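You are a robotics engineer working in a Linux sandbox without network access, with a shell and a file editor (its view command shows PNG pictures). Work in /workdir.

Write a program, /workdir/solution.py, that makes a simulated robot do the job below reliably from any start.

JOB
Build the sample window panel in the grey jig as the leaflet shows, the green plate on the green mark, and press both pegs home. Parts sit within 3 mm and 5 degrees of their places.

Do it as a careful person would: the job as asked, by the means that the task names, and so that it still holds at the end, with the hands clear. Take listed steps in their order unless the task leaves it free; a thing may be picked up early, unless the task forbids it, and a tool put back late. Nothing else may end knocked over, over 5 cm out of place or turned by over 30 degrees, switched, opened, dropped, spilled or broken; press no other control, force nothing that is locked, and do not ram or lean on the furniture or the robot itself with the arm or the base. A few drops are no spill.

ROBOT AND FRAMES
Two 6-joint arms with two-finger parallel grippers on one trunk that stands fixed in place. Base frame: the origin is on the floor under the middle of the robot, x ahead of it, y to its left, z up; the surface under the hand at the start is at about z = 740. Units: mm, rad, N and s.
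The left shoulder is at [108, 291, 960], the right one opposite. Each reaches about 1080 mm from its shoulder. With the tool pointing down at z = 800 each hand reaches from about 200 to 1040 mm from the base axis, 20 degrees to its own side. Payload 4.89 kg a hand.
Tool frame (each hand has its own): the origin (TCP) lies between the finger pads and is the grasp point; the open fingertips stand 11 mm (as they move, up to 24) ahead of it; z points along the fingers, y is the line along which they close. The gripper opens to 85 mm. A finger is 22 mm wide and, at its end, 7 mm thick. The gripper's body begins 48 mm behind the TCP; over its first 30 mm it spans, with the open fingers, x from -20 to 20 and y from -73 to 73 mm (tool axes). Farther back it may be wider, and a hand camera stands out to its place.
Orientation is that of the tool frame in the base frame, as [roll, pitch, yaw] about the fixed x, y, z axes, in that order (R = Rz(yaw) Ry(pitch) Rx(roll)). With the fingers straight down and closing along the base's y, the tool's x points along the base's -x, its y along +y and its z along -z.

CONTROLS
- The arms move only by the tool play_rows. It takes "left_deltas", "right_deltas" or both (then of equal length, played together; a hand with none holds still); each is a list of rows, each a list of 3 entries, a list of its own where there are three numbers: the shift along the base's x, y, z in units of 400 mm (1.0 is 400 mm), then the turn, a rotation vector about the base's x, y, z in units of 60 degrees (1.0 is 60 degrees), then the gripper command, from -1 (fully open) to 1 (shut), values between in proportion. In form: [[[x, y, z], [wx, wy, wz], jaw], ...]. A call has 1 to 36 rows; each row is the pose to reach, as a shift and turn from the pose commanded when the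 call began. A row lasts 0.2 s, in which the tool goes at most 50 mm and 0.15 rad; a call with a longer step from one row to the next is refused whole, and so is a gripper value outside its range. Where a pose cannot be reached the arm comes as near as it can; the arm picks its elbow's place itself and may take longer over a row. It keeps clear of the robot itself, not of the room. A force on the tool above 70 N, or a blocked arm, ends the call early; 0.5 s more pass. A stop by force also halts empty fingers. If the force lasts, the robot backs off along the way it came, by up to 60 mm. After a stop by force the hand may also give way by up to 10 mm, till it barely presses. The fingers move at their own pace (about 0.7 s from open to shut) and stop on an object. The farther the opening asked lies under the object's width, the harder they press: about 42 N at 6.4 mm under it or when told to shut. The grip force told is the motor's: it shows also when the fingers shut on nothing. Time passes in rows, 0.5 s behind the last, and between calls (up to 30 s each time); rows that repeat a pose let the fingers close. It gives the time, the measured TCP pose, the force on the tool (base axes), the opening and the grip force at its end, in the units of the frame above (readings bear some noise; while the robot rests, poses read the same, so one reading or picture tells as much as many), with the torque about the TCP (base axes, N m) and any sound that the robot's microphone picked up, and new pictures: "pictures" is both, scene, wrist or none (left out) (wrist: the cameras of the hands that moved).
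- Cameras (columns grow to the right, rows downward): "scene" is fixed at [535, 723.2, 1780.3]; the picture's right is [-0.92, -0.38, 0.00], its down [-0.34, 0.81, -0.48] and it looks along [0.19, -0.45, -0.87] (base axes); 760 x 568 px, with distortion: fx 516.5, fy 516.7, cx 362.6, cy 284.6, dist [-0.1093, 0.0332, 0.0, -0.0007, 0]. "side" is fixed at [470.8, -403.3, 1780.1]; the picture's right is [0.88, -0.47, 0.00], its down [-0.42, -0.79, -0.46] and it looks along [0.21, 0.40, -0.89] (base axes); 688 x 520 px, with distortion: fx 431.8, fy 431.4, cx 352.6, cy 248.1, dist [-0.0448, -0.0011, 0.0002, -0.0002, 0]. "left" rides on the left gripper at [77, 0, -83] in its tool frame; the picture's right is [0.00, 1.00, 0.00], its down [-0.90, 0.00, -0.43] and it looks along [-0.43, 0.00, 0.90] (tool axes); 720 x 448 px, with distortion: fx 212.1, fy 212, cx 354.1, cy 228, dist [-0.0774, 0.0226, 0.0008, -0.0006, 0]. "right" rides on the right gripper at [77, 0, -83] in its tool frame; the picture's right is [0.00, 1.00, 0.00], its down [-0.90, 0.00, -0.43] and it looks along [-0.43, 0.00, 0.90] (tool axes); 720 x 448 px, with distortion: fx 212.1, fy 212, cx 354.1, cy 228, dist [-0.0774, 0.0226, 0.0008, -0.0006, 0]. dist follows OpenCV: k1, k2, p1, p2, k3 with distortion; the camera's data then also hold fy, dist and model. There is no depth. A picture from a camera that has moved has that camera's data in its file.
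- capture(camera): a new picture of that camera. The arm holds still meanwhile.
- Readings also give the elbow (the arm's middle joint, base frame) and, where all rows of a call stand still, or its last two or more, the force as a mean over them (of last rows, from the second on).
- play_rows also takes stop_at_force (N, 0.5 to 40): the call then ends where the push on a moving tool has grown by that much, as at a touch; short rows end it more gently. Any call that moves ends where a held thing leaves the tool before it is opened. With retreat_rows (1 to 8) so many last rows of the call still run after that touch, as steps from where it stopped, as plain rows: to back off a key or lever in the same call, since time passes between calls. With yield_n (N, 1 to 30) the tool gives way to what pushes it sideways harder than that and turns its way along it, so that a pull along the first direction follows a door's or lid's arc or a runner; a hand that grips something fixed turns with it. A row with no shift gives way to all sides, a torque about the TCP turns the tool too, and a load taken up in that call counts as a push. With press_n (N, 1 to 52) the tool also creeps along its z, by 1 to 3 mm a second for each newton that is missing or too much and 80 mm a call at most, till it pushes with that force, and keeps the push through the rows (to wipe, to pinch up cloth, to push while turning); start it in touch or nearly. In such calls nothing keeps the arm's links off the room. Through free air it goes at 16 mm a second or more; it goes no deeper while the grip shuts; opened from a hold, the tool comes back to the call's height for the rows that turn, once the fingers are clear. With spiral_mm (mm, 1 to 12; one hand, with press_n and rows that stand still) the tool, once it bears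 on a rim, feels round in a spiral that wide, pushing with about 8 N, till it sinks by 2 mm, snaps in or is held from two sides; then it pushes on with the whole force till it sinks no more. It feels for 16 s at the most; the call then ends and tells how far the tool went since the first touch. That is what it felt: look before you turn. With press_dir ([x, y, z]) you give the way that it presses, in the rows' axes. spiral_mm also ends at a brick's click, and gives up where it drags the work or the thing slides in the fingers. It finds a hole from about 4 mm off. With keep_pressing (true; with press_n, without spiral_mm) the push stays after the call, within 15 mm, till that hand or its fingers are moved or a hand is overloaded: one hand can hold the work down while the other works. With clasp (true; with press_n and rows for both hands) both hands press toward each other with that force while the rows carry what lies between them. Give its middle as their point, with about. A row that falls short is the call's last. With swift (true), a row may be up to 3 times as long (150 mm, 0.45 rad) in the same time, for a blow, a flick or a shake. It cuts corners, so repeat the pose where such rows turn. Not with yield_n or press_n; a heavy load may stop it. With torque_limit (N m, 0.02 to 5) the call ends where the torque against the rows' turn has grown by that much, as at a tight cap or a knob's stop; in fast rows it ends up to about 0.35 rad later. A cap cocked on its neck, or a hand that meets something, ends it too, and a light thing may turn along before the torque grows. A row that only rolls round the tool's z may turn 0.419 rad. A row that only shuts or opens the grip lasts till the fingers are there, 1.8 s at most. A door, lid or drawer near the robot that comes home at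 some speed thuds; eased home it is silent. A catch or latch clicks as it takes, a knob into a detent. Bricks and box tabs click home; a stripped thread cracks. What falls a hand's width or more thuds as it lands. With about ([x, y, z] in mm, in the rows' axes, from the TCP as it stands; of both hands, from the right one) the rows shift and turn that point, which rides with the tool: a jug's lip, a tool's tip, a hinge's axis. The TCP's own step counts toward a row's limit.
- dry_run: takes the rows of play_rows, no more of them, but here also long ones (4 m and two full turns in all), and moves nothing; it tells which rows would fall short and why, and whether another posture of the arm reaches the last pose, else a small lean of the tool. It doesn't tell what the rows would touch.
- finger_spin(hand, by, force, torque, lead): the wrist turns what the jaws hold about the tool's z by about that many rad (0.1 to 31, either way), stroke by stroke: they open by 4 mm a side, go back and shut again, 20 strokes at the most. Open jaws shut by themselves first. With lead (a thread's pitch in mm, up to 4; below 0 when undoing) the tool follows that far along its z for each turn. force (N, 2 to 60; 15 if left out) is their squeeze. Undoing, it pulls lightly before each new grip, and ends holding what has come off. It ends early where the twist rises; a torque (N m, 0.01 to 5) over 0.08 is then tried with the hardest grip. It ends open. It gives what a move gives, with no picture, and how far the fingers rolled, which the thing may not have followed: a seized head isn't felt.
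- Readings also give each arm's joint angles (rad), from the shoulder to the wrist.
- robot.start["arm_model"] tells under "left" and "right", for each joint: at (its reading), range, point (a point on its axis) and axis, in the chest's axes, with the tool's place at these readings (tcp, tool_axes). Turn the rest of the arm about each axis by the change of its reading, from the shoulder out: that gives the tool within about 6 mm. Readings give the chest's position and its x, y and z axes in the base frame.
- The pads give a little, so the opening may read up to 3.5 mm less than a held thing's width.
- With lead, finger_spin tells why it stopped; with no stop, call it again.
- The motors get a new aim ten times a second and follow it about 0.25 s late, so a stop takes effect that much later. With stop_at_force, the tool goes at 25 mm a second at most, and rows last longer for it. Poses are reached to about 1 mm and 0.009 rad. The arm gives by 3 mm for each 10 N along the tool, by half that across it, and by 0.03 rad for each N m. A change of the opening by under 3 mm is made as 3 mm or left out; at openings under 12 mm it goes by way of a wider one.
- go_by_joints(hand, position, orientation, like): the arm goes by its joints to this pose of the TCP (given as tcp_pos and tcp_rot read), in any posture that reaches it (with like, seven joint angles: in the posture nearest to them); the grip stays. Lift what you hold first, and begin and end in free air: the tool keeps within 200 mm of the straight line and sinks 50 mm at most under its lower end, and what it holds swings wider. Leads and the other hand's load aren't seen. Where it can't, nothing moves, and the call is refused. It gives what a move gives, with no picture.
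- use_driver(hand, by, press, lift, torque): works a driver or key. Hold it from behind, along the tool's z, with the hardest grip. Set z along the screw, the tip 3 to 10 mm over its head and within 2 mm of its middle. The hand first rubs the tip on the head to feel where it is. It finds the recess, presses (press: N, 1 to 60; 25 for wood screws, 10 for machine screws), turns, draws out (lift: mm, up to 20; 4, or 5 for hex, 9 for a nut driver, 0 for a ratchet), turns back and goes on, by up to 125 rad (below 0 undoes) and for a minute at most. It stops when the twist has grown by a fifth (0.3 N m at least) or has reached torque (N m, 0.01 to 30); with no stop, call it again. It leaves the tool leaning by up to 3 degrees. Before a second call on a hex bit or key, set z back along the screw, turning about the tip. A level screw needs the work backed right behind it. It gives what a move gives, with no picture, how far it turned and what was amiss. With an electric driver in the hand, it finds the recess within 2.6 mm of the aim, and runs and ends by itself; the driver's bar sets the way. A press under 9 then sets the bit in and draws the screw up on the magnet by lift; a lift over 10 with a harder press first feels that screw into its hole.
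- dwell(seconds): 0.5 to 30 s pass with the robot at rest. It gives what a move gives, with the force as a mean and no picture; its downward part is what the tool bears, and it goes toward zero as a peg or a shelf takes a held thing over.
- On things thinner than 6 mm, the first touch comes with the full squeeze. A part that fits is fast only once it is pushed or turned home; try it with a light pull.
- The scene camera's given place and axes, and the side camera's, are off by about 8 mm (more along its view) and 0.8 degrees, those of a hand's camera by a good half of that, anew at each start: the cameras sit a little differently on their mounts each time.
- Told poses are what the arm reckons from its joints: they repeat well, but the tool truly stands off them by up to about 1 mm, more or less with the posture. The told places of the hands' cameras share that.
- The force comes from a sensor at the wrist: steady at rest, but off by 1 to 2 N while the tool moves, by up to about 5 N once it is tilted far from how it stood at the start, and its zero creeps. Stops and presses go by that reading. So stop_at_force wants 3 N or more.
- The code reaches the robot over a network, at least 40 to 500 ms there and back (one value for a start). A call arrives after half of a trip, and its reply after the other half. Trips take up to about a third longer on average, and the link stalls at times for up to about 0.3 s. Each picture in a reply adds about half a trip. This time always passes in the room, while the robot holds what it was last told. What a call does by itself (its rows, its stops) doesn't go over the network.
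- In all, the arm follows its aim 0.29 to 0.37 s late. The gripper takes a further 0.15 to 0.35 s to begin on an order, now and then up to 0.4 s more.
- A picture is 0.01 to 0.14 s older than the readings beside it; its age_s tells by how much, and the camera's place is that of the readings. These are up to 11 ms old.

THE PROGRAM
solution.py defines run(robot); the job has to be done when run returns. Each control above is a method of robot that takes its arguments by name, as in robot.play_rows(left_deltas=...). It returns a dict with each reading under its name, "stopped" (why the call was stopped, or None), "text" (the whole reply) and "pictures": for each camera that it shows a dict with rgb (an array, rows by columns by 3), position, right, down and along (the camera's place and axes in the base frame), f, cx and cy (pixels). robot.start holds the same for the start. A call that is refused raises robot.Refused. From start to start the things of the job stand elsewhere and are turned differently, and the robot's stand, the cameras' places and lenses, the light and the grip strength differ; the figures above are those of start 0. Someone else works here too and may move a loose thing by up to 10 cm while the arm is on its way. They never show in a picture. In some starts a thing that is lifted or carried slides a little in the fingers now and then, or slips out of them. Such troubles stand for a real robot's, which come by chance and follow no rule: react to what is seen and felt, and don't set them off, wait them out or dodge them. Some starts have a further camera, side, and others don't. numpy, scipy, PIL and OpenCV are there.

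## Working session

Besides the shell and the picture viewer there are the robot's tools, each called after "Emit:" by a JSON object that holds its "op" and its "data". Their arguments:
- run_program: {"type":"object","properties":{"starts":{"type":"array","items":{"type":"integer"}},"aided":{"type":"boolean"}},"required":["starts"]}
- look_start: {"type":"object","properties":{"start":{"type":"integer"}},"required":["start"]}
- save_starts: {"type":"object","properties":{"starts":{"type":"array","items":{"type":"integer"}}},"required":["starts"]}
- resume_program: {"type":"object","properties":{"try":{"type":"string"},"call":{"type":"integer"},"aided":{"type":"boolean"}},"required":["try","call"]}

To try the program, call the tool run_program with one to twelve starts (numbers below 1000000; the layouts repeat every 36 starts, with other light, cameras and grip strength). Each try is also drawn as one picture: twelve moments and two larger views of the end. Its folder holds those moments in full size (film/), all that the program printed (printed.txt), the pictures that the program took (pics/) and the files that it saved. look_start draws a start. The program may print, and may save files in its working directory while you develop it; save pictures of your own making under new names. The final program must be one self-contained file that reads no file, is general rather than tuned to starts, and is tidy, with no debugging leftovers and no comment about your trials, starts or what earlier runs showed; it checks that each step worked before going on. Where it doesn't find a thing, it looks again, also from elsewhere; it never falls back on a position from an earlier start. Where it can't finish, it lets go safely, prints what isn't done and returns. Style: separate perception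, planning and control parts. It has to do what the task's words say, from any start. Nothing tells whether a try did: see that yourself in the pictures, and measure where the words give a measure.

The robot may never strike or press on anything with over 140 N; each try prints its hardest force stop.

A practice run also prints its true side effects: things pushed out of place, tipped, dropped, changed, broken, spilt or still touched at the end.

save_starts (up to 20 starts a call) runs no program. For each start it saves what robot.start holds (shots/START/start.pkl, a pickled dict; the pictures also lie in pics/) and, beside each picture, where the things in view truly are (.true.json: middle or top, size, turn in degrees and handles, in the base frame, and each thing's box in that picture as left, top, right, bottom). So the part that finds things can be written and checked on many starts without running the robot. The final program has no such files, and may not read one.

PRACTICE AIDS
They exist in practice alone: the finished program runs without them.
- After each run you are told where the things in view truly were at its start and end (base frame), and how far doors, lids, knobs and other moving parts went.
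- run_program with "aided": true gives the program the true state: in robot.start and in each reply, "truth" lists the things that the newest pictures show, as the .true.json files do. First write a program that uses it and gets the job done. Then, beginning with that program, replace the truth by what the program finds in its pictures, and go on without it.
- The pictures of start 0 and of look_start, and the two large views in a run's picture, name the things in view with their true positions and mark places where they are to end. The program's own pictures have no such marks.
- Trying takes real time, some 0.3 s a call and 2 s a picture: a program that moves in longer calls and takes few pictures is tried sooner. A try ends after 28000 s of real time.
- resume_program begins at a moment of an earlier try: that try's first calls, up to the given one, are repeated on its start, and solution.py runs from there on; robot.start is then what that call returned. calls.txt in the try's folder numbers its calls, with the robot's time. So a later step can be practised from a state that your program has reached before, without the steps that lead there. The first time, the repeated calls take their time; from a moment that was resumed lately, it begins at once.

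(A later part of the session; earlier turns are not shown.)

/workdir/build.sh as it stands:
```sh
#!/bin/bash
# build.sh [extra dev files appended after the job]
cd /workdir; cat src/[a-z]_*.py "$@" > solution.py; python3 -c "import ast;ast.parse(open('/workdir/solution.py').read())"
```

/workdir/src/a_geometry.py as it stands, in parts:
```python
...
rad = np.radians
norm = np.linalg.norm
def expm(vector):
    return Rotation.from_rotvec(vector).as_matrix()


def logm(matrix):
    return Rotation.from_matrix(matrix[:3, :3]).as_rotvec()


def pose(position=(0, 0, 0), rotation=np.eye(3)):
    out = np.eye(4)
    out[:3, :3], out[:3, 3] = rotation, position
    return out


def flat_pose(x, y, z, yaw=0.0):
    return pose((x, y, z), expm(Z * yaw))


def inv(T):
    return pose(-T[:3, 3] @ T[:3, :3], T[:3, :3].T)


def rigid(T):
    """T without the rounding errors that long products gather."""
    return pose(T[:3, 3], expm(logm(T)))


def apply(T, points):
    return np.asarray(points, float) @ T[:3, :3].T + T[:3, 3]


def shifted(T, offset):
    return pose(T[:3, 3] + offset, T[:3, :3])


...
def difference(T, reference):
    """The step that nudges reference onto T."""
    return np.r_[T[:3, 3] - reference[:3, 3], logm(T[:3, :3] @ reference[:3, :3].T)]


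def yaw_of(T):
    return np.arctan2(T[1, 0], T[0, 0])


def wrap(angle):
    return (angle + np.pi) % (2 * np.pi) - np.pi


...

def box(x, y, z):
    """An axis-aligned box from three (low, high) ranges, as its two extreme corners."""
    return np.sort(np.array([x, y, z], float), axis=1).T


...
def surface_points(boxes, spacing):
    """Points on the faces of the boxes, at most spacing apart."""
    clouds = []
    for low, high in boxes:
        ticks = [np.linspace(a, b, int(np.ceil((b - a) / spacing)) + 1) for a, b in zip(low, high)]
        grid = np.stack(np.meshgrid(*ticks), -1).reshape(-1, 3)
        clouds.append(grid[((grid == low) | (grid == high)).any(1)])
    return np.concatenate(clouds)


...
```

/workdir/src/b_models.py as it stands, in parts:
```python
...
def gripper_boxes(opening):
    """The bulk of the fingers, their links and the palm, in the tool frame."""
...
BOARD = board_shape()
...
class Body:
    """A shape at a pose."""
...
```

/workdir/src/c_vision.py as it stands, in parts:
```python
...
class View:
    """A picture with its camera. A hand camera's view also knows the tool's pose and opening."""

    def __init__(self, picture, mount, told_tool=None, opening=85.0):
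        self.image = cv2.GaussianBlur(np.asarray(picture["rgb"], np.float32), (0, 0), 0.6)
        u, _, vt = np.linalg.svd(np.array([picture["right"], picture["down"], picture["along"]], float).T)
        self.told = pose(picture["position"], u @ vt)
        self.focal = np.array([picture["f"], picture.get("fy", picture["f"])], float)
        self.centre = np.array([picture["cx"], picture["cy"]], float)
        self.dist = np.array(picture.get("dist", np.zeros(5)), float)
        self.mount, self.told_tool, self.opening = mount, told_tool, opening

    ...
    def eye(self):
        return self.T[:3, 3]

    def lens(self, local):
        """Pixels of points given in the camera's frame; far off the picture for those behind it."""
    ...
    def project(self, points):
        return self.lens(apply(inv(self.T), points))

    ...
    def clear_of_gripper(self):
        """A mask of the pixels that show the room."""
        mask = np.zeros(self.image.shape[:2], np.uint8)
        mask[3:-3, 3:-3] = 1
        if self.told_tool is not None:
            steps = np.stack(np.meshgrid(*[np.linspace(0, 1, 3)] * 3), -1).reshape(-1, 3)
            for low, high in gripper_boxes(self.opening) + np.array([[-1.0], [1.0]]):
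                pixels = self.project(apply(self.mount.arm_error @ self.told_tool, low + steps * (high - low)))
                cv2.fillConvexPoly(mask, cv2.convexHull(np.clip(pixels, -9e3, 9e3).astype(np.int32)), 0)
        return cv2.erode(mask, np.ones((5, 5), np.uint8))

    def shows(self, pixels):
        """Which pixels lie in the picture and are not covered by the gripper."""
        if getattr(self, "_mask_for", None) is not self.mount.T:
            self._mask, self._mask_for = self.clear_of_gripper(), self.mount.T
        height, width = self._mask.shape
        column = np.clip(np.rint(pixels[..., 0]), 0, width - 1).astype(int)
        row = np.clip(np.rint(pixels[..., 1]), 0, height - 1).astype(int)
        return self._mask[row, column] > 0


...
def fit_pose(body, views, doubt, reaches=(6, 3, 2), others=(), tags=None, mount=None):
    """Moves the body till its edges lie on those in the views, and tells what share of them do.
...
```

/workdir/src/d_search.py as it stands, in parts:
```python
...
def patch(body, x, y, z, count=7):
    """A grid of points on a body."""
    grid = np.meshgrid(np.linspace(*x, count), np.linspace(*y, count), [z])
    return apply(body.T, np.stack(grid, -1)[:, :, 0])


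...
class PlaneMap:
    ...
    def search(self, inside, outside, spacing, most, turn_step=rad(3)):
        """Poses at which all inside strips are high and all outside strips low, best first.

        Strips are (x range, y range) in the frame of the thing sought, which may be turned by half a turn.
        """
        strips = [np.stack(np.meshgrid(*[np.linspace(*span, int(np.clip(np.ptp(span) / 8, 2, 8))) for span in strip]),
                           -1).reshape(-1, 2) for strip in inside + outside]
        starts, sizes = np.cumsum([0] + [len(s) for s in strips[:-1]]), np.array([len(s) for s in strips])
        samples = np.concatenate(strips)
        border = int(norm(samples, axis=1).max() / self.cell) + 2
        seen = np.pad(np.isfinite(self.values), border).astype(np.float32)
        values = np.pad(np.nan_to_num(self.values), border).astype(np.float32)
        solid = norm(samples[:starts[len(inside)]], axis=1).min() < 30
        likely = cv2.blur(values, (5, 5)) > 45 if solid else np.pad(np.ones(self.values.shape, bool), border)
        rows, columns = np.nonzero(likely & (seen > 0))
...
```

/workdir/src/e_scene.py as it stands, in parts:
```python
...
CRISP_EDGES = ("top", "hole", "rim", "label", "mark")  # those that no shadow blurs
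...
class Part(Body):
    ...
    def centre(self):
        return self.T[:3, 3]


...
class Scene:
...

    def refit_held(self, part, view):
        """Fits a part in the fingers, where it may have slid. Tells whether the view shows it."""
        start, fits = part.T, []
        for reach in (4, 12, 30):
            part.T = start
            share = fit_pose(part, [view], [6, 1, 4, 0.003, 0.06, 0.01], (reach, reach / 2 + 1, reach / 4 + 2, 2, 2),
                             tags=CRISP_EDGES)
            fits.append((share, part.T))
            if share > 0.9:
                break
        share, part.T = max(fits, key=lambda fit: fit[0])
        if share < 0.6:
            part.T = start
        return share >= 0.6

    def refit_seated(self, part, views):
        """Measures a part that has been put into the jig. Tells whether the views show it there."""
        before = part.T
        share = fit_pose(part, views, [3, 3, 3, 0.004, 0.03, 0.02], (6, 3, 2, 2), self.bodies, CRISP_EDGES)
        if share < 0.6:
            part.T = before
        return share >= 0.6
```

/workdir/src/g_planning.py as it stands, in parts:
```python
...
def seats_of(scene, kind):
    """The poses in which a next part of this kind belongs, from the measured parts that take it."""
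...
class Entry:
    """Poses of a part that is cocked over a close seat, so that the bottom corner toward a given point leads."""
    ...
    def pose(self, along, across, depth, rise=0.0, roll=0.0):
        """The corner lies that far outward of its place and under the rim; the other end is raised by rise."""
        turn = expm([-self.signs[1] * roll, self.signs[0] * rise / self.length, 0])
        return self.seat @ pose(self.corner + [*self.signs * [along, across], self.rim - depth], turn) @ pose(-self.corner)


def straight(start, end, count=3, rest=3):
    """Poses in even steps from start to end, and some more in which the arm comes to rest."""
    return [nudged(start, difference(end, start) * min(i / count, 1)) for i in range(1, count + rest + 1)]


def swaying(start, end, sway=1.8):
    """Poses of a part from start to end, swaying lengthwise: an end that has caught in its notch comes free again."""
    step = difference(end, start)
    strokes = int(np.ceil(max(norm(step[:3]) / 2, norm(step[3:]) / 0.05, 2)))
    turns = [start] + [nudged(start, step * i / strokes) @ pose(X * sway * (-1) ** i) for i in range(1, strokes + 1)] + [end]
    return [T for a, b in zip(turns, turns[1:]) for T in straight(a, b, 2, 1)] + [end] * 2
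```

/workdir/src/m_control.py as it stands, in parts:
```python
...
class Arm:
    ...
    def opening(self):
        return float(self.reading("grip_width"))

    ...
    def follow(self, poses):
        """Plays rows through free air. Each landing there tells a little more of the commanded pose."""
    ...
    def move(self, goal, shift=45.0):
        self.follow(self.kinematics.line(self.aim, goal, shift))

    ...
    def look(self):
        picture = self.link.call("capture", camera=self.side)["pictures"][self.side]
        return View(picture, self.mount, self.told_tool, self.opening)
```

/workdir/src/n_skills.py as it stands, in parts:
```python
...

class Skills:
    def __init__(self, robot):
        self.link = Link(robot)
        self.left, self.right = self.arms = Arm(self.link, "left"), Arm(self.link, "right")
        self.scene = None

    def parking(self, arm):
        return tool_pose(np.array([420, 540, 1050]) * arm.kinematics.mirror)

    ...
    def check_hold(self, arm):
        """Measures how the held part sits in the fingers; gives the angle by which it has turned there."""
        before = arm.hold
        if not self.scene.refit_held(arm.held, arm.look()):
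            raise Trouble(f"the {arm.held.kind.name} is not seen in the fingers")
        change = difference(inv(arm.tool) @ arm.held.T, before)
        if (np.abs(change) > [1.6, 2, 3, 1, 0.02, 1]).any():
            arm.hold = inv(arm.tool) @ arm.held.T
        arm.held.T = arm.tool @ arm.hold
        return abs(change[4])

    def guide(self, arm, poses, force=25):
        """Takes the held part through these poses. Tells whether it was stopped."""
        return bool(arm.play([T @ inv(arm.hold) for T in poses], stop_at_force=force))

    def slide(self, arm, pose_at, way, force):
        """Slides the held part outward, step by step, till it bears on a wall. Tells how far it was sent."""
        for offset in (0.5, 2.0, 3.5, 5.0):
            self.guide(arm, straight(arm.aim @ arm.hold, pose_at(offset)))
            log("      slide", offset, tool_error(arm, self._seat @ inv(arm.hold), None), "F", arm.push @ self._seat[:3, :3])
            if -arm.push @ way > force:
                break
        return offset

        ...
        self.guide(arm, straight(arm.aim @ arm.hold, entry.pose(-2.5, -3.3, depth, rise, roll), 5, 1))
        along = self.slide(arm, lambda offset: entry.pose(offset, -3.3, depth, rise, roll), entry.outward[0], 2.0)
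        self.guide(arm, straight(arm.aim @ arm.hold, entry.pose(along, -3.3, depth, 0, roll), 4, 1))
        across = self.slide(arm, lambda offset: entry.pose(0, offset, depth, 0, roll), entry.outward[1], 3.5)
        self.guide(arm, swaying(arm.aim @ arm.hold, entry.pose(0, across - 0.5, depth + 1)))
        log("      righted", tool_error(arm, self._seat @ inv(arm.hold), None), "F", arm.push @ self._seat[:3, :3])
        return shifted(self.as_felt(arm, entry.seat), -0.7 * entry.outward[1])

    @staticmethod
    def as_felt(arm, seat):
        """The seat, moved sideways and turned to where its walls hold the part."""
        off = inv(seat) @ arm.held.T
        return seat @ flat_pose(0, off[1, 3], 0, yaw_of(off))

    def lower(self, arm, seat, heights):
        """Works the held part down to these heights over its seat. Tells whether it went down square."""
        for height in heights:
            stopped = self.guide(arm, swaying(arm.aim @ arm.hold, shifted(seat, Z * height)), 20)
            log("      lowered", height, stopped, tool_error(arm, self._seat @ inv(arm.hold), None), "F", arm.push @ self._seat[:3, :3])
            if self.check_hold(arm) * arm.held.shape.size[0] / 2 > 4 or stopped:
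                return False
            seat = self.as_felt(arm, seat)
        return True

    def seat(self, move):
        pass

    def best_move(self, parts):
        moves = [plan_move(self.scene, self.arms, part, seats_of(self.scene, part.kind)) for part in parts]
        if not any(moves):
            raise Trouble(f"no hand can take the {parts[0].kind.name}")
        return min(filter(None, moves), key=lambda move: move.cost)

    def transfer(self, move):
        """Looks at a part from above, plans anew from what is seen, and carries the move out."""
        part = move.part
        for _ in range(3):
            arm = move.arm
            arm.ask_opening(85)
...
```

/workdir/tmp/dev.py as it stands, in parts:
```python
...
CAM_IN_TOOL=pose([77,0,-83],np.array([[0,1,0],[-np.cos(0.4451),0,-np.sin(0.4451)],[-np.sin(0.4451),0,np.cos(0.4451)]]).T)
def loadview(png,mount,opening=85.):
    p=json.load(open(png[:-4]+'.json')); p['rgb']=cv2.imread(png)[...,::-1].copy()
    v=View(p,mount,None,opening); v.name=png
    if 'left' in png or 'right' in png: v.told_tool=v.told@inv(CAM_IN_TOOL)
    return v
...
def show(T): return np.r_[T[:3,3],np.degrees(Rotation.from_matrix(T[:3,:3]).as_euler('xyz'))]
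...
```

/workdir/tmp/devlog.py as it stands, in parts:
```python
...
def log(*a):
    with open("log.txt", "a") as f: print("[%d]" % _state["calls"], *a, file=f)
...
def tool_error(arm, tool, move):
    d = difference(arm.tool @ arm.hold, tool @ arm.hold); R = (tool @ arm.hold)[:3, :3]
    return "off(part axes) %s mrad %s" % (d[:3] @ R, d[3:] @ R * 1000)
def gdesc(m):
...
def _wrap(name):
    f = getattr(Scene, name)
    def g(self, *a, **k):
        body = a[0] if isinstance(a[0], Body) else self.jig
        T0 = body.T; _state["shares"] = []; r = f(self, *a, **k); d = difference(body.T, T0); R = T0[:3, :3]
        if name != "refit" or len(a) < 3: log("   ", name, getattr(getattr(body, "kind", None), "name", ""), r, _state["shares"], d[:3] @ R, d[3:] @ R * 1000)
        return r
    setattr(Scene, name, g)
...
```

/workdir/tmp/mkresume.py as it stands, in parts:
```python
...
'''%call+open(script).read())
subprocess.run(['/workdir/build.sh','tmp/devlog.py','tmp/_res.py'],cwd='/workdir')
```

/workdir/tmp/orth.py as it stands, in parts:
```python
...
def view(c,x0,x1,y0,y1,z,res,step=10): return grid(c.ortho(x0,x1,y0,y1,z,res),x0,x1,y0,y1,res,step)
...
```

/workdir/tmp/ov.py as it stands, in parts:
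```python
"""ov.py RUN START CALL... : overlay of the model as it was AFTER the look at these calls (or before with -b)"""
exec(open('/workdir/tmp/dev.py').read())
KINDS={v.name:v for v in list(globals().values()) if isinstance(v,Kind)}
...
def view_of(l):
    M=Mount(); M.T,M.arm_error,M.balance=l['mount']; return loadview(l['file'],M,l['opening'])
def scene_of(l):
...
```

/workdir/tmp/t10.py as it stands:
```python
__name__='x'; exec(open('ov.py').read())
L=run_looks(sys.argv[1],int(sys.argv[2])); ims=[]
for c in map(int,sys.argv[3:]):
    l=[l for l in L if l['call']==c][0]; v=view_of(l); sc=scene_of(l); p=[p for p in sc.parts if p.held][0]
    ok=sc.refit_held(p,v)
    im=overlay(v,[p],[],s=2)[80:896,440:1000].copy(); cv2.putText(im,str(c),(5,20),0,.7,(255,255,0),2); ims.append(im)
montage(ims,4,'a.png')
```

View /workdir/tmp/a.png

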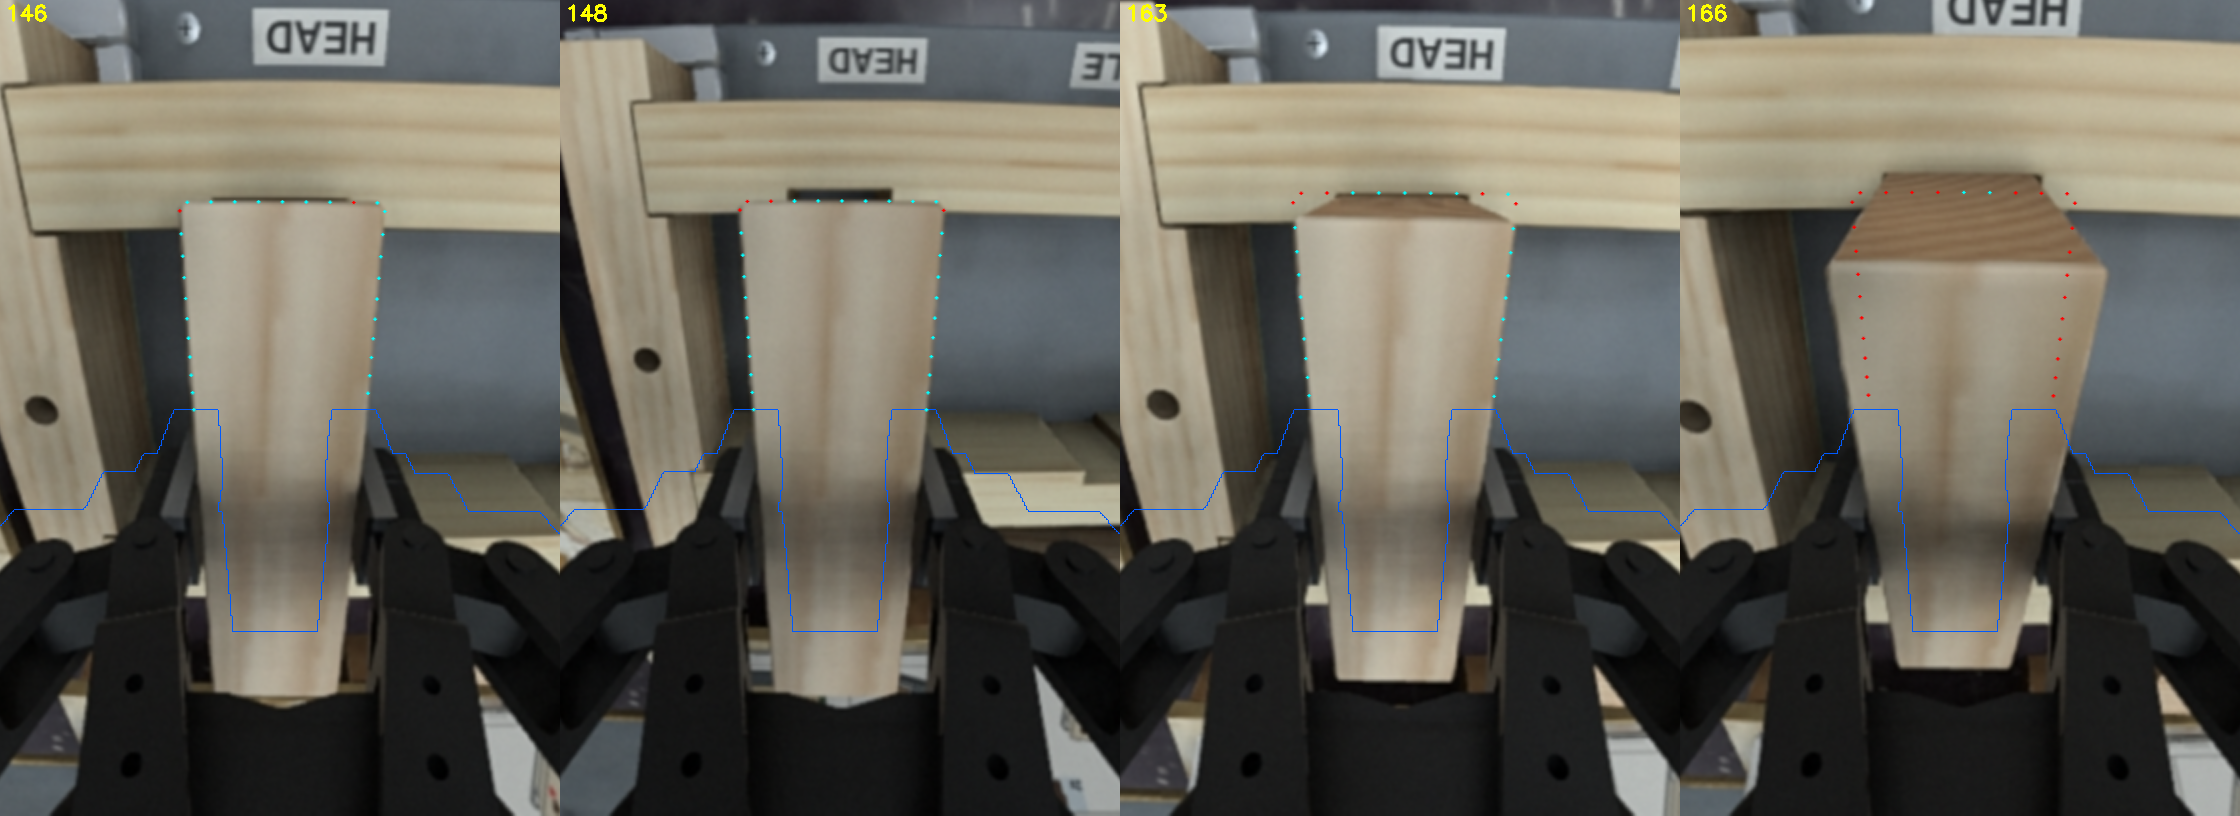

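```bash
cd /workdir && python3 - <<'EOF'
p='src/c_vision.py'; s=open(p).read()
s=s.replace('''    """A picture with its camera. A hand camera's view also knows the tool's pose and opening."""

    def __init__(self, picture, mount, told_tool=None, opening=85.0):''','''    """A hand camera's picture. It knows the tool's pose, and the boxes in the tool frame that block its sight."""

    def __init__(self, picture, mount, told_tool, blinkers):''')
s=s.replace("self.mount, self.told_tool, self.opening = mount, told_tool, opening","self.mount, self.told_tool, self.blinkers = mount, told_tool, blinkers")
s=s.replace('''        if self.told_tool is not None:
            steps = np.stack(np.meshgrid(*[np.linspace(0, 1, 3)] * 3), -1).reshape(-1, 3)
            for low, high in gripper_boxes(self.opening) + np.array([[-1.0], [1.0]]):
                pixels = self.project(apply(self.mount.arm_error @ self.told_tool, low + steps * (high - low)))
                cv2.fillConvexPoly(mask, cv2.convexHull(np.clip(pixels, -9e3, 9e3).astype(np.int32)), 0)
''','''        steps = grid(*[np.linspace(0, 1, 3)] * 3)
        for low, high in self.blinkers + np.array([[-1.0], [1.0]]):
            pixels = self.project(apply(self.mount.arm_error @ self.told_tool, low + steps * (high - low)))
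            cv2.fillConvexPoly(mask, cv2.convexHull(np.clip(pixels, -9e3, 9e3).astype(np.int32)), 0)
''')
s=s.rstrip()+'''


class EdgeMap:
    """How near each pixel of a view lies to an edge, for each of eight directions. Rates many poses at once."""

    def __init__(self, view, tolerance):
        across, down = (cv2.Sobel(view.image, cv2.CV_32F, *order) / 4 for order in ((1, 0), (0, 1)))
        xx, xy, yy = (across * across).sum(2), (across * down).sum(2), (down * down).sum(2)
        angle = np.arctan2(2 * xy, xx - yy) / 2
        strength = np.sqrt((xx + yy + np.hypot(xx - yy, 2 * xy)) / 2)
        slopes = [(strength * part(angle)).astype(np.int16) for part in (np.cos, np.sin)]
        self.view, self.nearness = view, np.zeros((8, *angle.shape), np.float32)
        for least in (14, 40):
            edges = cv2.Canny(*slopes, least * 0.7, least, L2gradient=True) > 0
            for k in range(8):
                alike = edges & (np.abs(wrap(2 * angle - k * np.pi / 4)) < 0.7)
                distance = cv2.distanceTransform((~alike).astype(np.uint8), cv2.DIST_L2, 3)
                self.nearness[k] += np.clip(1 - distance / tolerance, 0, 1) / 2

    def support(self, samples, poses):
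        """For each pose and edge sample, how well the picture bears it out; NaN where it cannot show."""
        points, tangents, face, other_face = samples.transpose(1, 0, 2)
        in_camera = inv(self.view.T) @ poses
        turns, places = in_camera[:, :3, :3], in_camera[:, None, :3, 3]
        sight = -places @ turns - points
        facing = np.maximum((sight * face).sum(2), (sight * other_face).sum(2)) > 0
        local = points @ turns.transpose(0, 2, 1) + places
        pixels = self.view.lens(local)
        along = self.view.lens(local + tangents @ turns.transpose(0, 2, 1)) - pixels
        direction = np.rint(np.arctan2(along[..., 0], -along[..., 1]) * 8 / np.pi).astype(int) % 8
        row, column = self.view.cells(pixels)
        return np.where(facing & self.view.shows(pixels), self.nearness[direction, row, column], np.nan)


def best_apart(poses, scores, shape, count, apart):
    """The best-scoring poses of a shape whose corners lie at least that far apart."""
    corners = grid(*shape.hull[0].T) @ poses[:, :3, :3].transpose(0, 2, 1) + poses[:, None, :3, 3]
    scores, chosen = scores.copy(), []
    while len(chosen) < count and scores.max() > -np.inf:
        chosen.append(poses[scores.argmax()])
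        scores[norm(corners - corners[scores.argmax()], axis=2).max(1) < apart] = -np.inf
    return chosen
'''
s=s.replace('''        height, width = self._mask.shape
        column = np.clip(np.rint(pixels[..., 0]), 0, width - 1).astype(int)
        row = np.clip(np.rint(pixels[..., 1]), 0, height - 1).astype(int)
        return self._mask[row, column] > 0
''','''        return self._mask[self.cells(pixels)] > 0

    def cells(self, pixels):
        """The rows and columns nearest to pixels."""
        return tuple(np.clip(np.rint(pixels[..., 1 - i]), 0, self.image.shape[i] - 1).astype(int) for i in (0, 1))
''')
open(p,'w').write(s)

p='src/a_geometry.py'; s=open(p).read()
s=s.replace('''def rigid(T):
    """T without the rounding errors that long products gather."""
    return pose(T[:3, 3], expm(logm(T)))


''','')
s=s.replace('''    out = np.eye(4)
    out[:3, :3], out[:3, 3] = rotation, position
    return out
''','''    """One pose, or a stack of them from stacks of positions or rotations."""
    count = np.broadcast_shapes(np.shape(position)[:-1], np.shape(rotation)[:-2])
    out = np.tile(np.eye(4), (*count, 1, 1))
    out[..., :3, :3], out[..., :3, 3] = rotation, position
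    return out
''')
s=s.replace('''def box(x, y, z):''','''def grid(*ticks):
    """All combinations of the ticks, one in a row."""
    return np.stack(np.meshgrid(*ticks), -1).reshape(-1, len(ticks))


def box(x, y, z):''')
s=s.replace('''        ticks = [np.linspace(a, b, int(np.ceil((b - a) / spacing)) + 1) for a, b in zip(low, high)]
        grid = np.stack(np.meshgrid(*ticks), -1).reshape(-1, 3)
        clouds.append(grid[((grid == low) | (grid == high)).any(1)])
''','''        points = grid(*[np.linspace(a, b, int(np.ceil((b - a) / spacing)) + 1) for a, b in zip(low, high)])
        clouds.append(points[((points == low) | (points == high)).any(1)])
''')
open(p,'w').write(s)

p='src/d_search.py'; s=open(p).read()
s=s.replace('''    grid = np.meshgrid(np.linspace(*x, count), np.linspace(*y, count), [z])
    return apply(body.T, np.stack(grid, -1)[:, :, 0])''','''    return apply(body.T, grid(np.linspace(*x, count), np.linspace(*y, count), [z]))[None]''')
s=s.replace('''        strips = [np.stack(np.meshgrid(*[np.linspace(*span, int(np.clip(np.ptp(span) / 8, 2, 8))) for span in strip]),
                           -1).reshape(-1, 2) for strip in inside + outside]''','''        strips = [grid(*[np.linspace(*span, int(np.clip(np.ptp(span) / 8, 2, 8))) for span in strip])
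                  for strip in inside + outside]''')
open(p,'w').write(s)

p='src/e_scene.py'; s=open(p).read()
i=s.index('    def refit_held('); j=s.index('    def refit_seated(')
s=s[:i]+'''    @staticmethod
    def refit_held(part, view, pads):
        """Fits a part between the pads, where it may have slid or swung. Tells whether the view shows it."""
        def fitted(T):
            trial = Body(part.shape, T)
            share = fit_pose(trial, [view], [3, 1, 2, 0.003, 0.04, 0.006], (4, 3, 2, 2), tags=CRISP_EDGES)
            return share, trial.T

        share, T = fitted(part.T)
        if share < 0.96:
            x, z, swing = grid(np.arange(-21, 22, 1.5), np.arange(-12, 17, 4), np.arange(-0.64, 0.65, 0.04)).T
            poses = pads @ pose(np.c_[x, 0 * x, z], expm(Y * swing[:, None])) @ inv(pads) @ part.T
            samples = part.shape.samples[np.isin(part.shape.tags, CRISP_EDGES)]
            support = EdgeMap(view, 5).support(samples, poses)
            scores = np.nansum(support, 1) / (np.isfinite(support).sum(1) + 10)
            other_share, other = max(map(fitted, best_apart(poses, scores, part.shape, 6, 4)), key=lambda fit: fit[0])
            if other_share > share + 0.03:
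                share, T = other_share, other
        if share >= 0.7:
            part.T = T
        return share >= 0.7

'''+s[j:]
open(p,'w').write(s)

p='src/m_control.py'; s=open(p).read()
s=s.replace('''        return View(picture, self.mount, self.told_tool, self.opening)''','''        fingers_hide = self.held is None or self.held.shape is BOARD
        return View(picture, self.mount, self.told_tool, gripper_boxes(self.opening)[:None if fingers_hide else 2])''')
open(p,'w').write(s)

p='src/n_skills.py'; s=open(p).read()
s=s.replace("self.scene.refit_held(arm.held, arm.look())","self.scene.refit_held(arm.held, arm.look(), arm.tool @ pose(Z * 9))")
i=s.index('    def slide('); j=s.index('    def seat(')
s=s[:i]+'''    def slide(self, arm, start, way, force):
        """Slides the held part from a pose till it bears on a wall. Tells how far it was sent and where it first touched."""
        for sent in np.arange(1.5, 8, 1.5):
            self.guide(arm, straight(arm.aim @ arm.hold, shifted(start, way * sent)))
            log("      slide", sent, tool_error(arm, self._seat @ inv(arm.hold), None), "F", arm.push @ self._seat[:3, :3])
            if -arm.push @ way > force:
                return sent, sent + arm.push @ way * GIVE
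        raise Snag(f"the {arm.held.kind.name} met no wall")

    def enter(self, arm, entry):
        """Starts the held part into its seat corner first, the way one does it by hand. Gives the seat as it was felt.

        The corner dips in well clear of the walls and is slid against the end wall. The other end follows and
        feels for its own wall; then both are slid against the side walls, and the part is righted.
        """
        self._seat = entry.seat
        lengthwise, sideways = entry.outward
        depth, rise, roll = 4.2, 9.0, rad(12)
        arm.move(entry.pose(-2.5, -3.3, -8, rise, roll) @ inv(arm.hold), 20)
        arm.follow([arm.aim] * 2)
        self.guide(arm, straight(arm.aim @ arm.hold, entry.pose(-2.5, -3.3, depth, rise, roll), 5, 1))
        sent, first = self.slide(arm, entry.pose(0, -3.3, depth, rise, roll), lengthwise, 1.8)
        self.guide(arm, straight(arm.aim @ arm.hold, entry.pose(sent, -3.3, depth, 0, roll), 4, 1))
        _, play = self.slide(arm, entry.pose(first, -3.3, depth, 0, roll), -lengthwise, 1.8)
        along = first - play / 2
        sent, across = self.slide(arm, entry.pose(along, 0, depth, 0, roll), sideways, 3.0)
        self.guide(arm, swaying(arm.aim @ arm.hold, entry.pose(along, sent - 0.5, depth + 1)))
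        log("      righted", round(first, 1), round(play, 1), round(across, 1), tool_error(arm, self._seat @ inv(arm.hold), None), "F", arm.push @ self._seat[:3, :3])
        felt = shifted(entry.seat, lengthwise * along + sideways * (across + 0.3))
        return felt @ flat_pose(0, 0, 0, yaw_of(inv(felt) @ arm.held.T))

    def lower(self, arm, seat, heights):
        """Works the held part down to these heights over its seat, giving way to its side walls."""
        for height in heights:
            stopped = self.guide(arm, swaying(arm.aim @ arm.hold, shifted(seat, Z * height)), 20)
            log("      lowered", height, stopped, tool_error(arm, self._seat @ inv(arm.hold), None), "F", arm.push @ self._seat[:3, :3])
            if self.check_hold(arm) * arm.held.shape.size[0] / 2 > 4 or stopped:
                raise Snag(f"the {arm.held.kind.name} has caught")
            push = arm.push @ seat[:3, 1]
            seat = seat @ pose(Y * np.clip(push - np.clip(push, -0.8, 0.8), -2, 2) * GIVE)

'''+s[j:]
s=s.replace('''class Skills:''','''GIVE = 0.8  # mm for each N by which the foot of a held part yields


class Snag(Trouble):
    """A held part did not go into its seat."""


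class Skills:''')
open(p,'w').write(s)
p='src/g_planning.py'; s=open(p).read()
s=s.replace("sway=1.8","sway=2.4")
open(p,'w').write(s)

p='tmp/dev.py'; s=open(p).read()
s=s.replace('''def loadview(png,mount,opening=85.):''','''def loadview(png,mount,opening=85.,held=False):''')
s=s.replace("v=View(p,mount,None,opening)","v=View(p,mount,None,gripper_boxes(opening)[:2 if held else None])")
open(p,'w').write(s)
p='tmp/ov.py'; s=open(p).read()
s=s.replace("loadview(l['file'],M,l['opening'])","loadview(l['file'],M,l['opening'],any(h and n!='board' for n,T,s,h in l['parts']))")
open(p,'w').write(s)
p='tmp/devlog.py'; s=open(p).read()
s=s.replace('''    f = getattr(Scene, name)
    def g(self, *a, **k):''','''    f = getattr(Scene, name)
    if isinstance(Scene.__dict__[name], staticmethod): f0 = f; f = lambda self, *a, **k: f0(*a, **k)
    def g(self, *a, **k):''')
open(p,'w').write(s)
EOF
cd tmp && sed -i 's/ok=sc.refit_held(p,v)/t=time.time(); T0=p.T; ok=sc.refit_held(p,v,v.mount.arm_error@v.told_tool@pose(Z*9)); print(c,ok,time.time()-t,show(inv(v.mount.arm_error@v.told_tool)@p.T))/' t10.py && python3 t10.py 013 4 110 123 126 129 132 146 148 163 166 && python3 t10.py 013 4 146 148 163 166 >/dev/null
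```

```text
110 True 0.3281402587890625 [  -0.41    0.66   27.07  179.86    0.52 -179.89]
123 True 0.2692904472351074 [  -0.62    0.58   26.85  179.87    1.02 -179.86]
126 True 0.25745463371276855 [  -0.47    0.7    26.96  179.88    0.68 -179.96]
129 True 0.2636091709136963 [  -0.36    0.65   27.17  179.86    0.29 -179.95]
132 True 0.26880955696105957 [  -0.27    0.64   27.18  179.88    0.45 -179.93]
146 True 0.2586836814880371 [   0.2     0.68   27.45  179.83    4.   -179.93]
148 True 0.2656521797180176 [  -0.05    0.69   27.16  179.86    4.82 -179.99]
163 True 0.2667810916900635 [   0.07    0.64   25.97  179.87   -0.19 -179.66]
166 True 0.3083829879760742 [   3.32    0.66   18.4   179.81  -10.76 -179.66]
```

View /workdir/tmp/a.png

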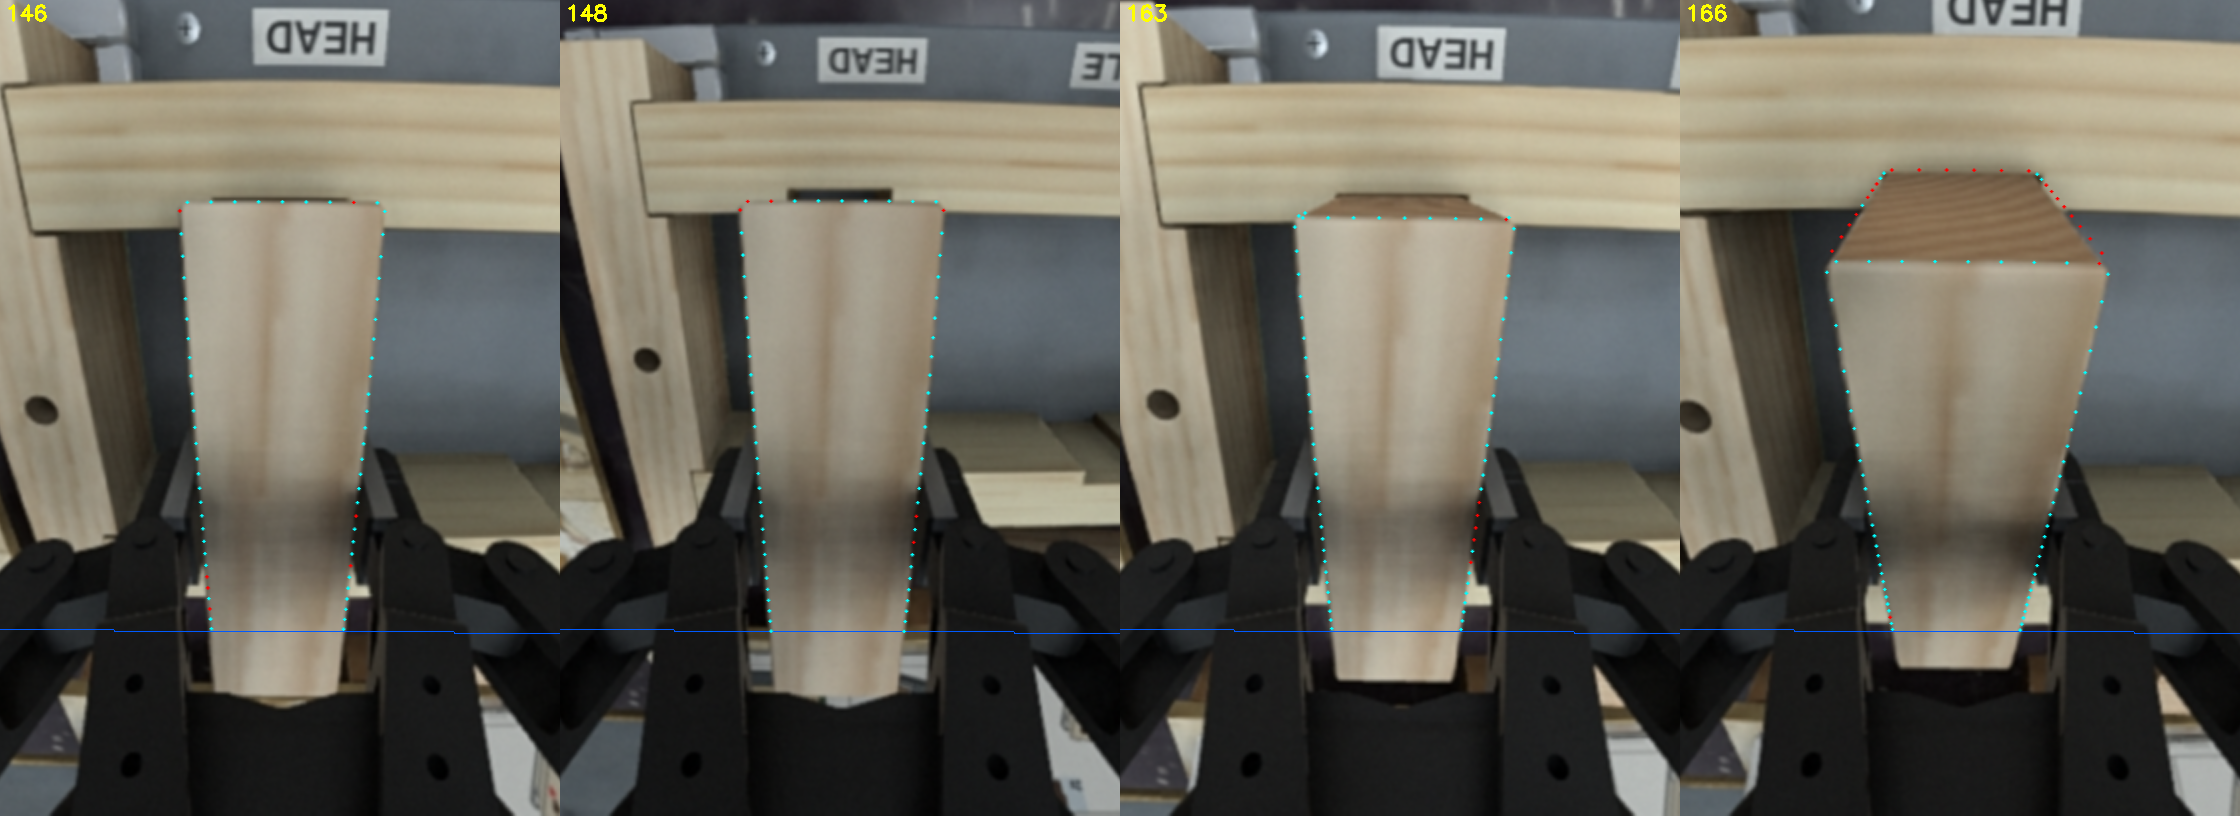

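```bash
cd /workdir && sed -i 's/\[1.6, 2, 3, 1, 0.02, 1\]/[1.3, 2, 2, 1, 0.015, 1]/' src/n_skills.py && cat > tmp/x3.py <<'EOF'
def experiment(job):
    arm = [a for a in job.arms if a.held][0]; part = arm.held; sc = job.scene
    seat0 = min(seats_of(sc, part.kind), key=lambda s: norm(difference(s, part.T) * [1,1,1,99,99,99])); log("seat", show(inv(sc.jig.T) @ seat0))
    rng = np.random.default_rng(1); job.check_hold(arm)
    for k in range(10):
        e = rng.uniform(-1, 1, 3) * [2, 2, .008]; seat = seat0 @ flat_pose(e[0], e[1], 0, e[2]); log("=== trial", k, e * [1, 1, 1000])
        entry = Entry(part, seat, arm.kinematics.base)
        try:
            felt = job.enter(arm, entry); d = inv(seat0) @ felt
            job.lower(arm, felt, (entry.rim - 13, 30, 4))
            job.guide(arm, swaying(arm.aim @ arm.hold, shifted(arm.aim @ arm.hold, Z * 40)))
            print(k, (e * [1, 1, 1000]).round(1), "ok", d[:2, 3].round(1), round(yaw_of(d) * 1000))
        except Snag as s: print(k, (e * [1, 1, 1000]).round(1), s)
        arm.move(shifted(arm.aim, Z * (seat[2, 3] + 95 - part.centre[2])), 10); job.check_hold(arm)
EOF
python3 tmp/mkresume.py 010 4 109 tmp/x3.py
```

```text
(no output)
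```

Emit:
{"op": "resume_program", "data": {"try": "010_start4", "call": 109}}

```text
start 4: the program ran to its end; ended at 865 s after 201 calls; force stops 0; side effects: wp trimmer1 is still touched; picture: runs/014_start4/film.png
truly, at the start (base frame, mm): sole plate middle [665.0, 439.0, 771.0], turned -179.0 degrees; head plate middle [850.0, 603.0, 771.0], turned -2.0 degrees; wall stud middle [692.0, 300.0, 771.0], turned -2.0 degrees; window trimmer middle [881.0, 166.0, 771.0], turned -97.0 degrees; insulation block middle [522.0, -463.0, 770.0], turned 120.0 degrees; wall stud middle [651.0, 372.0, 771.0], turned -3.0 degrees; window trimmer middle [876.0, -52.0, 771.0], turned 77.0 degrees; insulation block middle [737.0, -489.0, 770.0], turned -177.0 degrees; sheathing board middle [725.0, -270.0, 776.0], turned 0.0 degrees; oak peg middle [548.0, 508.0, 749.0], turned -24.0 degrees; oak peg middle [928.0, 340.0, 749.0], turned 131.0 degrees
truly, at the end (base frame, mm): sole plate middle [680.0, 221.0, 789.0], turned 180.0 degrees; head plate middle [679.0, -102.0, 789.0], turned 0.0 degrees; wall stud middle [761.0, 60.0, 789.0], turned 90.0 degrees; window trimmer middle [881.0, 166.0, 771.0], turned -97.0 degrees; insulation block middle [522.0, -463.0, 770.0], turned 120.0 degrees; wall stud middle [598.0, 59.0, 789.0], turned -90.0 degrees; window trimmer middle [676.0, -16.0, 884.0], turned 1.0 degrees; insulation block middle [737.0, -489.0, 770.0], turned -177.0 degrees; sheathing board middle [725.0, -270.0, 776.0], turned 0.0 degrees; oak peg middle [548.0, 508.0, 749.0], turned -24.0 degrees; oak peg middle [928.0, 340.0, 749.0], turned 131.0 degrees; leaflet middle [1041.0, 63.0, 923.0], turned -90.0 degrees
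0 [ 0.   1.8 -5.7] ok [ 0.8 -0.4] -7
1 [ 1.8 -0.8 -1.2] ok [ 0.8 -0.1] -5
2 [ 1.3 -0.4  0.8] the trimmer has caught
3 [-1.9  1.   0.6] the trimmer has caught
4 [-0.7  1.2 -3.1] the trimmer has caught
5 [-0.2 -1.5 -1.6] the trimmer has caught
6 [-1.2 -1.   4. ] ok [-0.6 -0.3] 0
7 [-0.9 -0.1  7.7] ok [0.  0.9] 4
8 [1.8 0.9 0.7] ok [0.2 0.1] -5
9 [-0.9 -1.4  7.5] ok [-0.6 -0. ] 4
```

```bash
cd /workdir && sed -n '/=== trial 1/,/=== trial 6/p' runs/014_start4/log.txt | sed 's/off(part axes)//; s/refit_held trimmer//' | cut -c1-150
```

```text
[134] === trial 1 [ 1.8 -0.8 -1.2]
[138]       slide 1.5  [-2.9 -3.7 66. ] mrad [208.5 -68.4   1. ] F [ 0.2 -0.3 -0.2]
[139]       slide 3.0  [-4.7 -3.6 66.3] mrad [209.4 -61.9  -4.6] F [ 2.3 -0.9  0.5]
[141]       slide 1.5  [ 0.1 -3.4 62.1] mrad [211.8  -0.6  -6.1] F [-0.6 -0.6 -0.1]
[142]       slide 3.0  [ 1.2 -3.4 62.4] mrad [210.8   1.2  -7.3] F [-3.4 -1.2  1.9]
[143]       slide 1.5  [-0.9 -7.7 62.6] mrad [215.8  -0.8  -7.1] F [1.  2.4 1.2]
[144]       slide 3.0  [-0.8 -8.5 63.1] mrad [220.8  -0.8  -7.1] F [-0.1  4.9  2. ]
[145]       righted 1.2 0.3 -0.9  [-2.1 -1.2 59.4] mrad [ 2.8 -0.  -3.9] F [-1.   1.6  2.2]
[146]       lowered 50.0 False  [-0.6  0.5 49.8] mrad [-1.4 -3.  -3.9] F [-0.5 -2.1 -1.6]
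[147]      True [0.94, 0.94, 0.88, 0.9, 0.86, 0.94, 0.88] [-0.5 -0.5 -0.2] [ 0.1 23.5 -2.8]
[148]       lowered 30 False  [-0.4 -0.2 30.3] mrad [ 0.9  4.5 -6.7] F [-1.1 -0.7 -1.2]
[149]      True [0.93, 0.93, 0.88, 0.92, 0.91, 0.84, 0.8] [ 0.1  0.4 -0.1] [-0.1  0.6  1.3]
[151]       lowered 4 False  [-1.2 -0.6  3.9] mrad [ 0.9  1.5 -6.7] F [-0.4  0.5 -1.5]
[152]      True [0.95, 0.95, 0.97, 0.95, 0.83, 0.81, 0.81] [0.3 0.3 0.2] [-0.1 -3.3  0.1]
[156]      True [0.97] [0.2 0.3 0.1] [-0.1 -2.3  0.3]
[156] === trial 2 [ 1.3 -0.4  0.8]
[160]       slide 1.5  [-3.4 -4.3 66.8] mrad [210.4 -65.9   0. ] F [-0.1  0.  -0.6]
[161]       slide 3.0  [-5.2 -4.4 66.7] mrad [208.4 -65.9  -0.1] F [ 0.8 -0.2  0.4]
[162]       slide 4.5  [-5.5 -4.2 67. ] mrad [208.4 -69.8   1.3] F [ 3.  -0.4  0.7]
[164]       slide 1.5  [-0.4 -3.5 62.3] mrad [208.8  -1.8  -3.6] F [-0.4  0.1 -0. ]
[165]       slide 3.0  [ 0.6 -4.  62. ] mrad [208.9   0.2  -3.8] F [-1.6  0.3  0.2]
[166]       slide 4.5  [ 1.6 -3.8 62.7] mrad [208.9   0.2  -3.8] F [-3.2  0.1  0.9]
[167]       slide 1.5  [-1.  -8.1 62. ] mrad [210.8   0.2  -3.8] F [-0.2  1.1 -0.2]
[168]       slide 3.0  [-1.  -9.1 62.6] mrad [213.9   2.1  -3.9] F [-0.9  2.7  1.4]
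[169]       slide 4.5  [ -1.  -10.7  63.6] mrad [215.8  -0.1  -5.8] F [0.5 3.5 2.8]
[170]       righted 2.1 1.9 1.7  [-2.  -2.8 59.7] mrad [ 5.9 -2.5 -1.6] F [-2.   3.1  3.3]
[171]       lowered 50.0 False  [-0.8 -1.4 52.3] mrad [ 3.9  4.5 -6.6] F [0.9 4.4 2.9]
[172]      True [0.87, 0.96, 0.96, 0.97, 0.86, 0.86, 0.79] [0.2 0.2 0.7] [-0.1 74.7 -1.9]
[174]      True [1.0] [-0.5  0.  -0.4] [0.1 4.4 0.1]
[174] === trial 3 [-1.9  1.   0.6]
[178]       slide 1.5  [-2.8 -3.8 67.3] mrad [212.7 -63.5   0.1] F [ 2.8 -0.7  2.7]
[180]       slide 1.5  [ 1.8 -3.3 61.8] mrad [210.1   1.3   1.9] F [-0.5 -0.1 -0.2]
[181]       slide 3.0  [ 3.6 -4.  62.1] mrad [210.1   1.4   2.8] F [-1.3  0.4  0.3]
[182]       slide 4.5  [ 4.3 -3.2 62.4] mrad [209.1   1.3   1.8] F [-3.1 -0.6  1.8]
[183]       slide 1.5  [ 1.8 -7.8 61.6] mrad [209.1   1.3   1.8] F [ 0.2 -0.  -0.3]
[184]       slide 3.0  [ 1.7 -9.6 62.1] mrad [213.1   2.8  -2.1] F [0.  2.5 1.1]
[185]       slide 4.5  [  1.8 -10.2  62.8] mrad [215.    1.    0.3] F [0.5 3.2 1.5]
[186]       righted -0.7 2.0 1.9  [ 1.  -3.  58.2] mrad [ 3.   4.2 -3.2] F [-1.   1.7  0.7]
[187]       lowered 50.0 False  [ 4.1 -2.2 50.9] mrad [ 5.  -6.8 -8. ] F [ 4.2 -0.   0.6]
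[188]      True [0.88, 0.94, 0.93, 0.84, 0.93, 0.79, 0.85] [-1.   0.   0.8] [-0.4 89.2 -0.2]
[190]      True [0.94, 0.94, 0.92, 0.96, 0.84, 0.81, 0.81] [-0.3 -0.1 -0.4] [0.1 9.7 2.1]
[190] === trial 4 [-0.7  1.2 -3.1]
[194]       slide 1.5  [-3.6 -3.4 66.5] mrad [207.9 -66.2  -0.5] F [ 1.  -0.5  0.1]
[195]       slide 3.0  [-4.  -3.8 66.9] mrad [209.7 -67.3  -0.9] F [3.4 0.6 2. ]
[197]       slide 1.5  [ 1.3 -3.3 62. ] mrad [210.5   2.2  -0.6] F [-0.7 -0.3 -0.4]
[198]       slide 3.0  [ 1.4 -3.4 62. ] mrad [210.6   4.2  -0.9] F [-3.2 -0.2  1.1]
[199]       slide 1.5  [-0.1 -8.2 62. ] mrad [210.5   2.2  -0.6] F [ 0.5 -0.1 -0.2]
[200]       slide 3.0  [ 0.4 -9.6 62.3] mrad [210.5   2.2  -0.6] F [ 0.2  0.7 -0.1]
[201]       slide 4.5  [-0.  -9.9 62.7] mrad [215.4   1.   -1.6] F [0.5 2.6 0.6]
[202]       slide 6.0  [ -0.3 -11.   63.6] mrad [219.3   1.1   1.1] F [-0.7  4.6  2.9]
[203]       righted 0.3 0.4 2.3  [-1.1 -3.9 59.9] mrad [ 6.   0.5 -0.8] F [-2.2  3.1  3.8]
[204]       lowered 50.0 False  [ 1.4 -2.5 50. ] mrad [ 1.1 -1.6 -6.7] F [ 3.3  0.4 -0.2]
[205]      True [0.83, 0.97, 0.97, 0.82, 0.99, 0.85, 0.83] [-0.2 -0.3  0.3] [ 0.1 65.3  0. ]
[207]      True [0.96] [-0.1  0.2 -0.6] [  0.  -16.2   0.5]
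[207] === trial 5 [-0.2 -1.5 -1.6]
[211]       slide 1.5  [-3.7 -3.9 66.4] mrad [210.4 -62.6  -1.5] F [ 0.2 -0.3  0.1]
[212]       slide 3.0  [-5.1 -4.1 66.8] mrad [209.4 -62.5  -1.8] F [ 1.  -0.   0.8]
[213]       slide 4.5  [-5.4 -4.3 67.4] mrad [210.2 -66.4  -0.1] F [3.4 0.5 1.5]
[215]       slide 1.5  [-0.5 -3.5 61.7] mrad [210.6  -2.2  -2.6] F [-0.1 -0.4 -0.1]
[216]       slide 3.0  [ 1.1 -2.8 61.5] mrad [210.6  -2.2  -2.6] F [-0.8 -0.4  0.3]
[217]       slide 4.5  [ 1.9 -3.2 62.5] mrad [211.6   0.   -0.6] F [-2.8  0.   1.5]
[218]       slide 1.5  [-0.5 -7.4 62.5] mrad [213.6  -0.5  -4.1] F [0.1 1.9 3.1]
[219]       slide 3.0  [-0.7 -8.2 63.1] mrad [220.5   1.4  -2.7] F [0.3 5.1 2.4]
[220]       righted 1.8 2.3 -1.1  [-1.3 -0.9 58.9] mrad [8.3 2.5 0.9] F [-1.9  3.1  3.1]
[221]       lowered 50.0 False  [ 0.5  0.4 50.4] mrad [ 1.5 -5.5 -0.8] F [4.  0.5 0.5]
[222]      True [0.76, 0.88, 0.88, 0.86, 0.88, 0.86, 0.87] [-0.3  0.1  0.9] [-0.1 57.8 -1.1]
[224]      True [0.86, 0.85, 0.86, 0.86, 0.74, 0.86, 0.83] [ 0.3 -0.3 -0.5] [  0.1 -14.7  -1.3]
[224] === trial 6 [-1.2 -1.   4. ]
```

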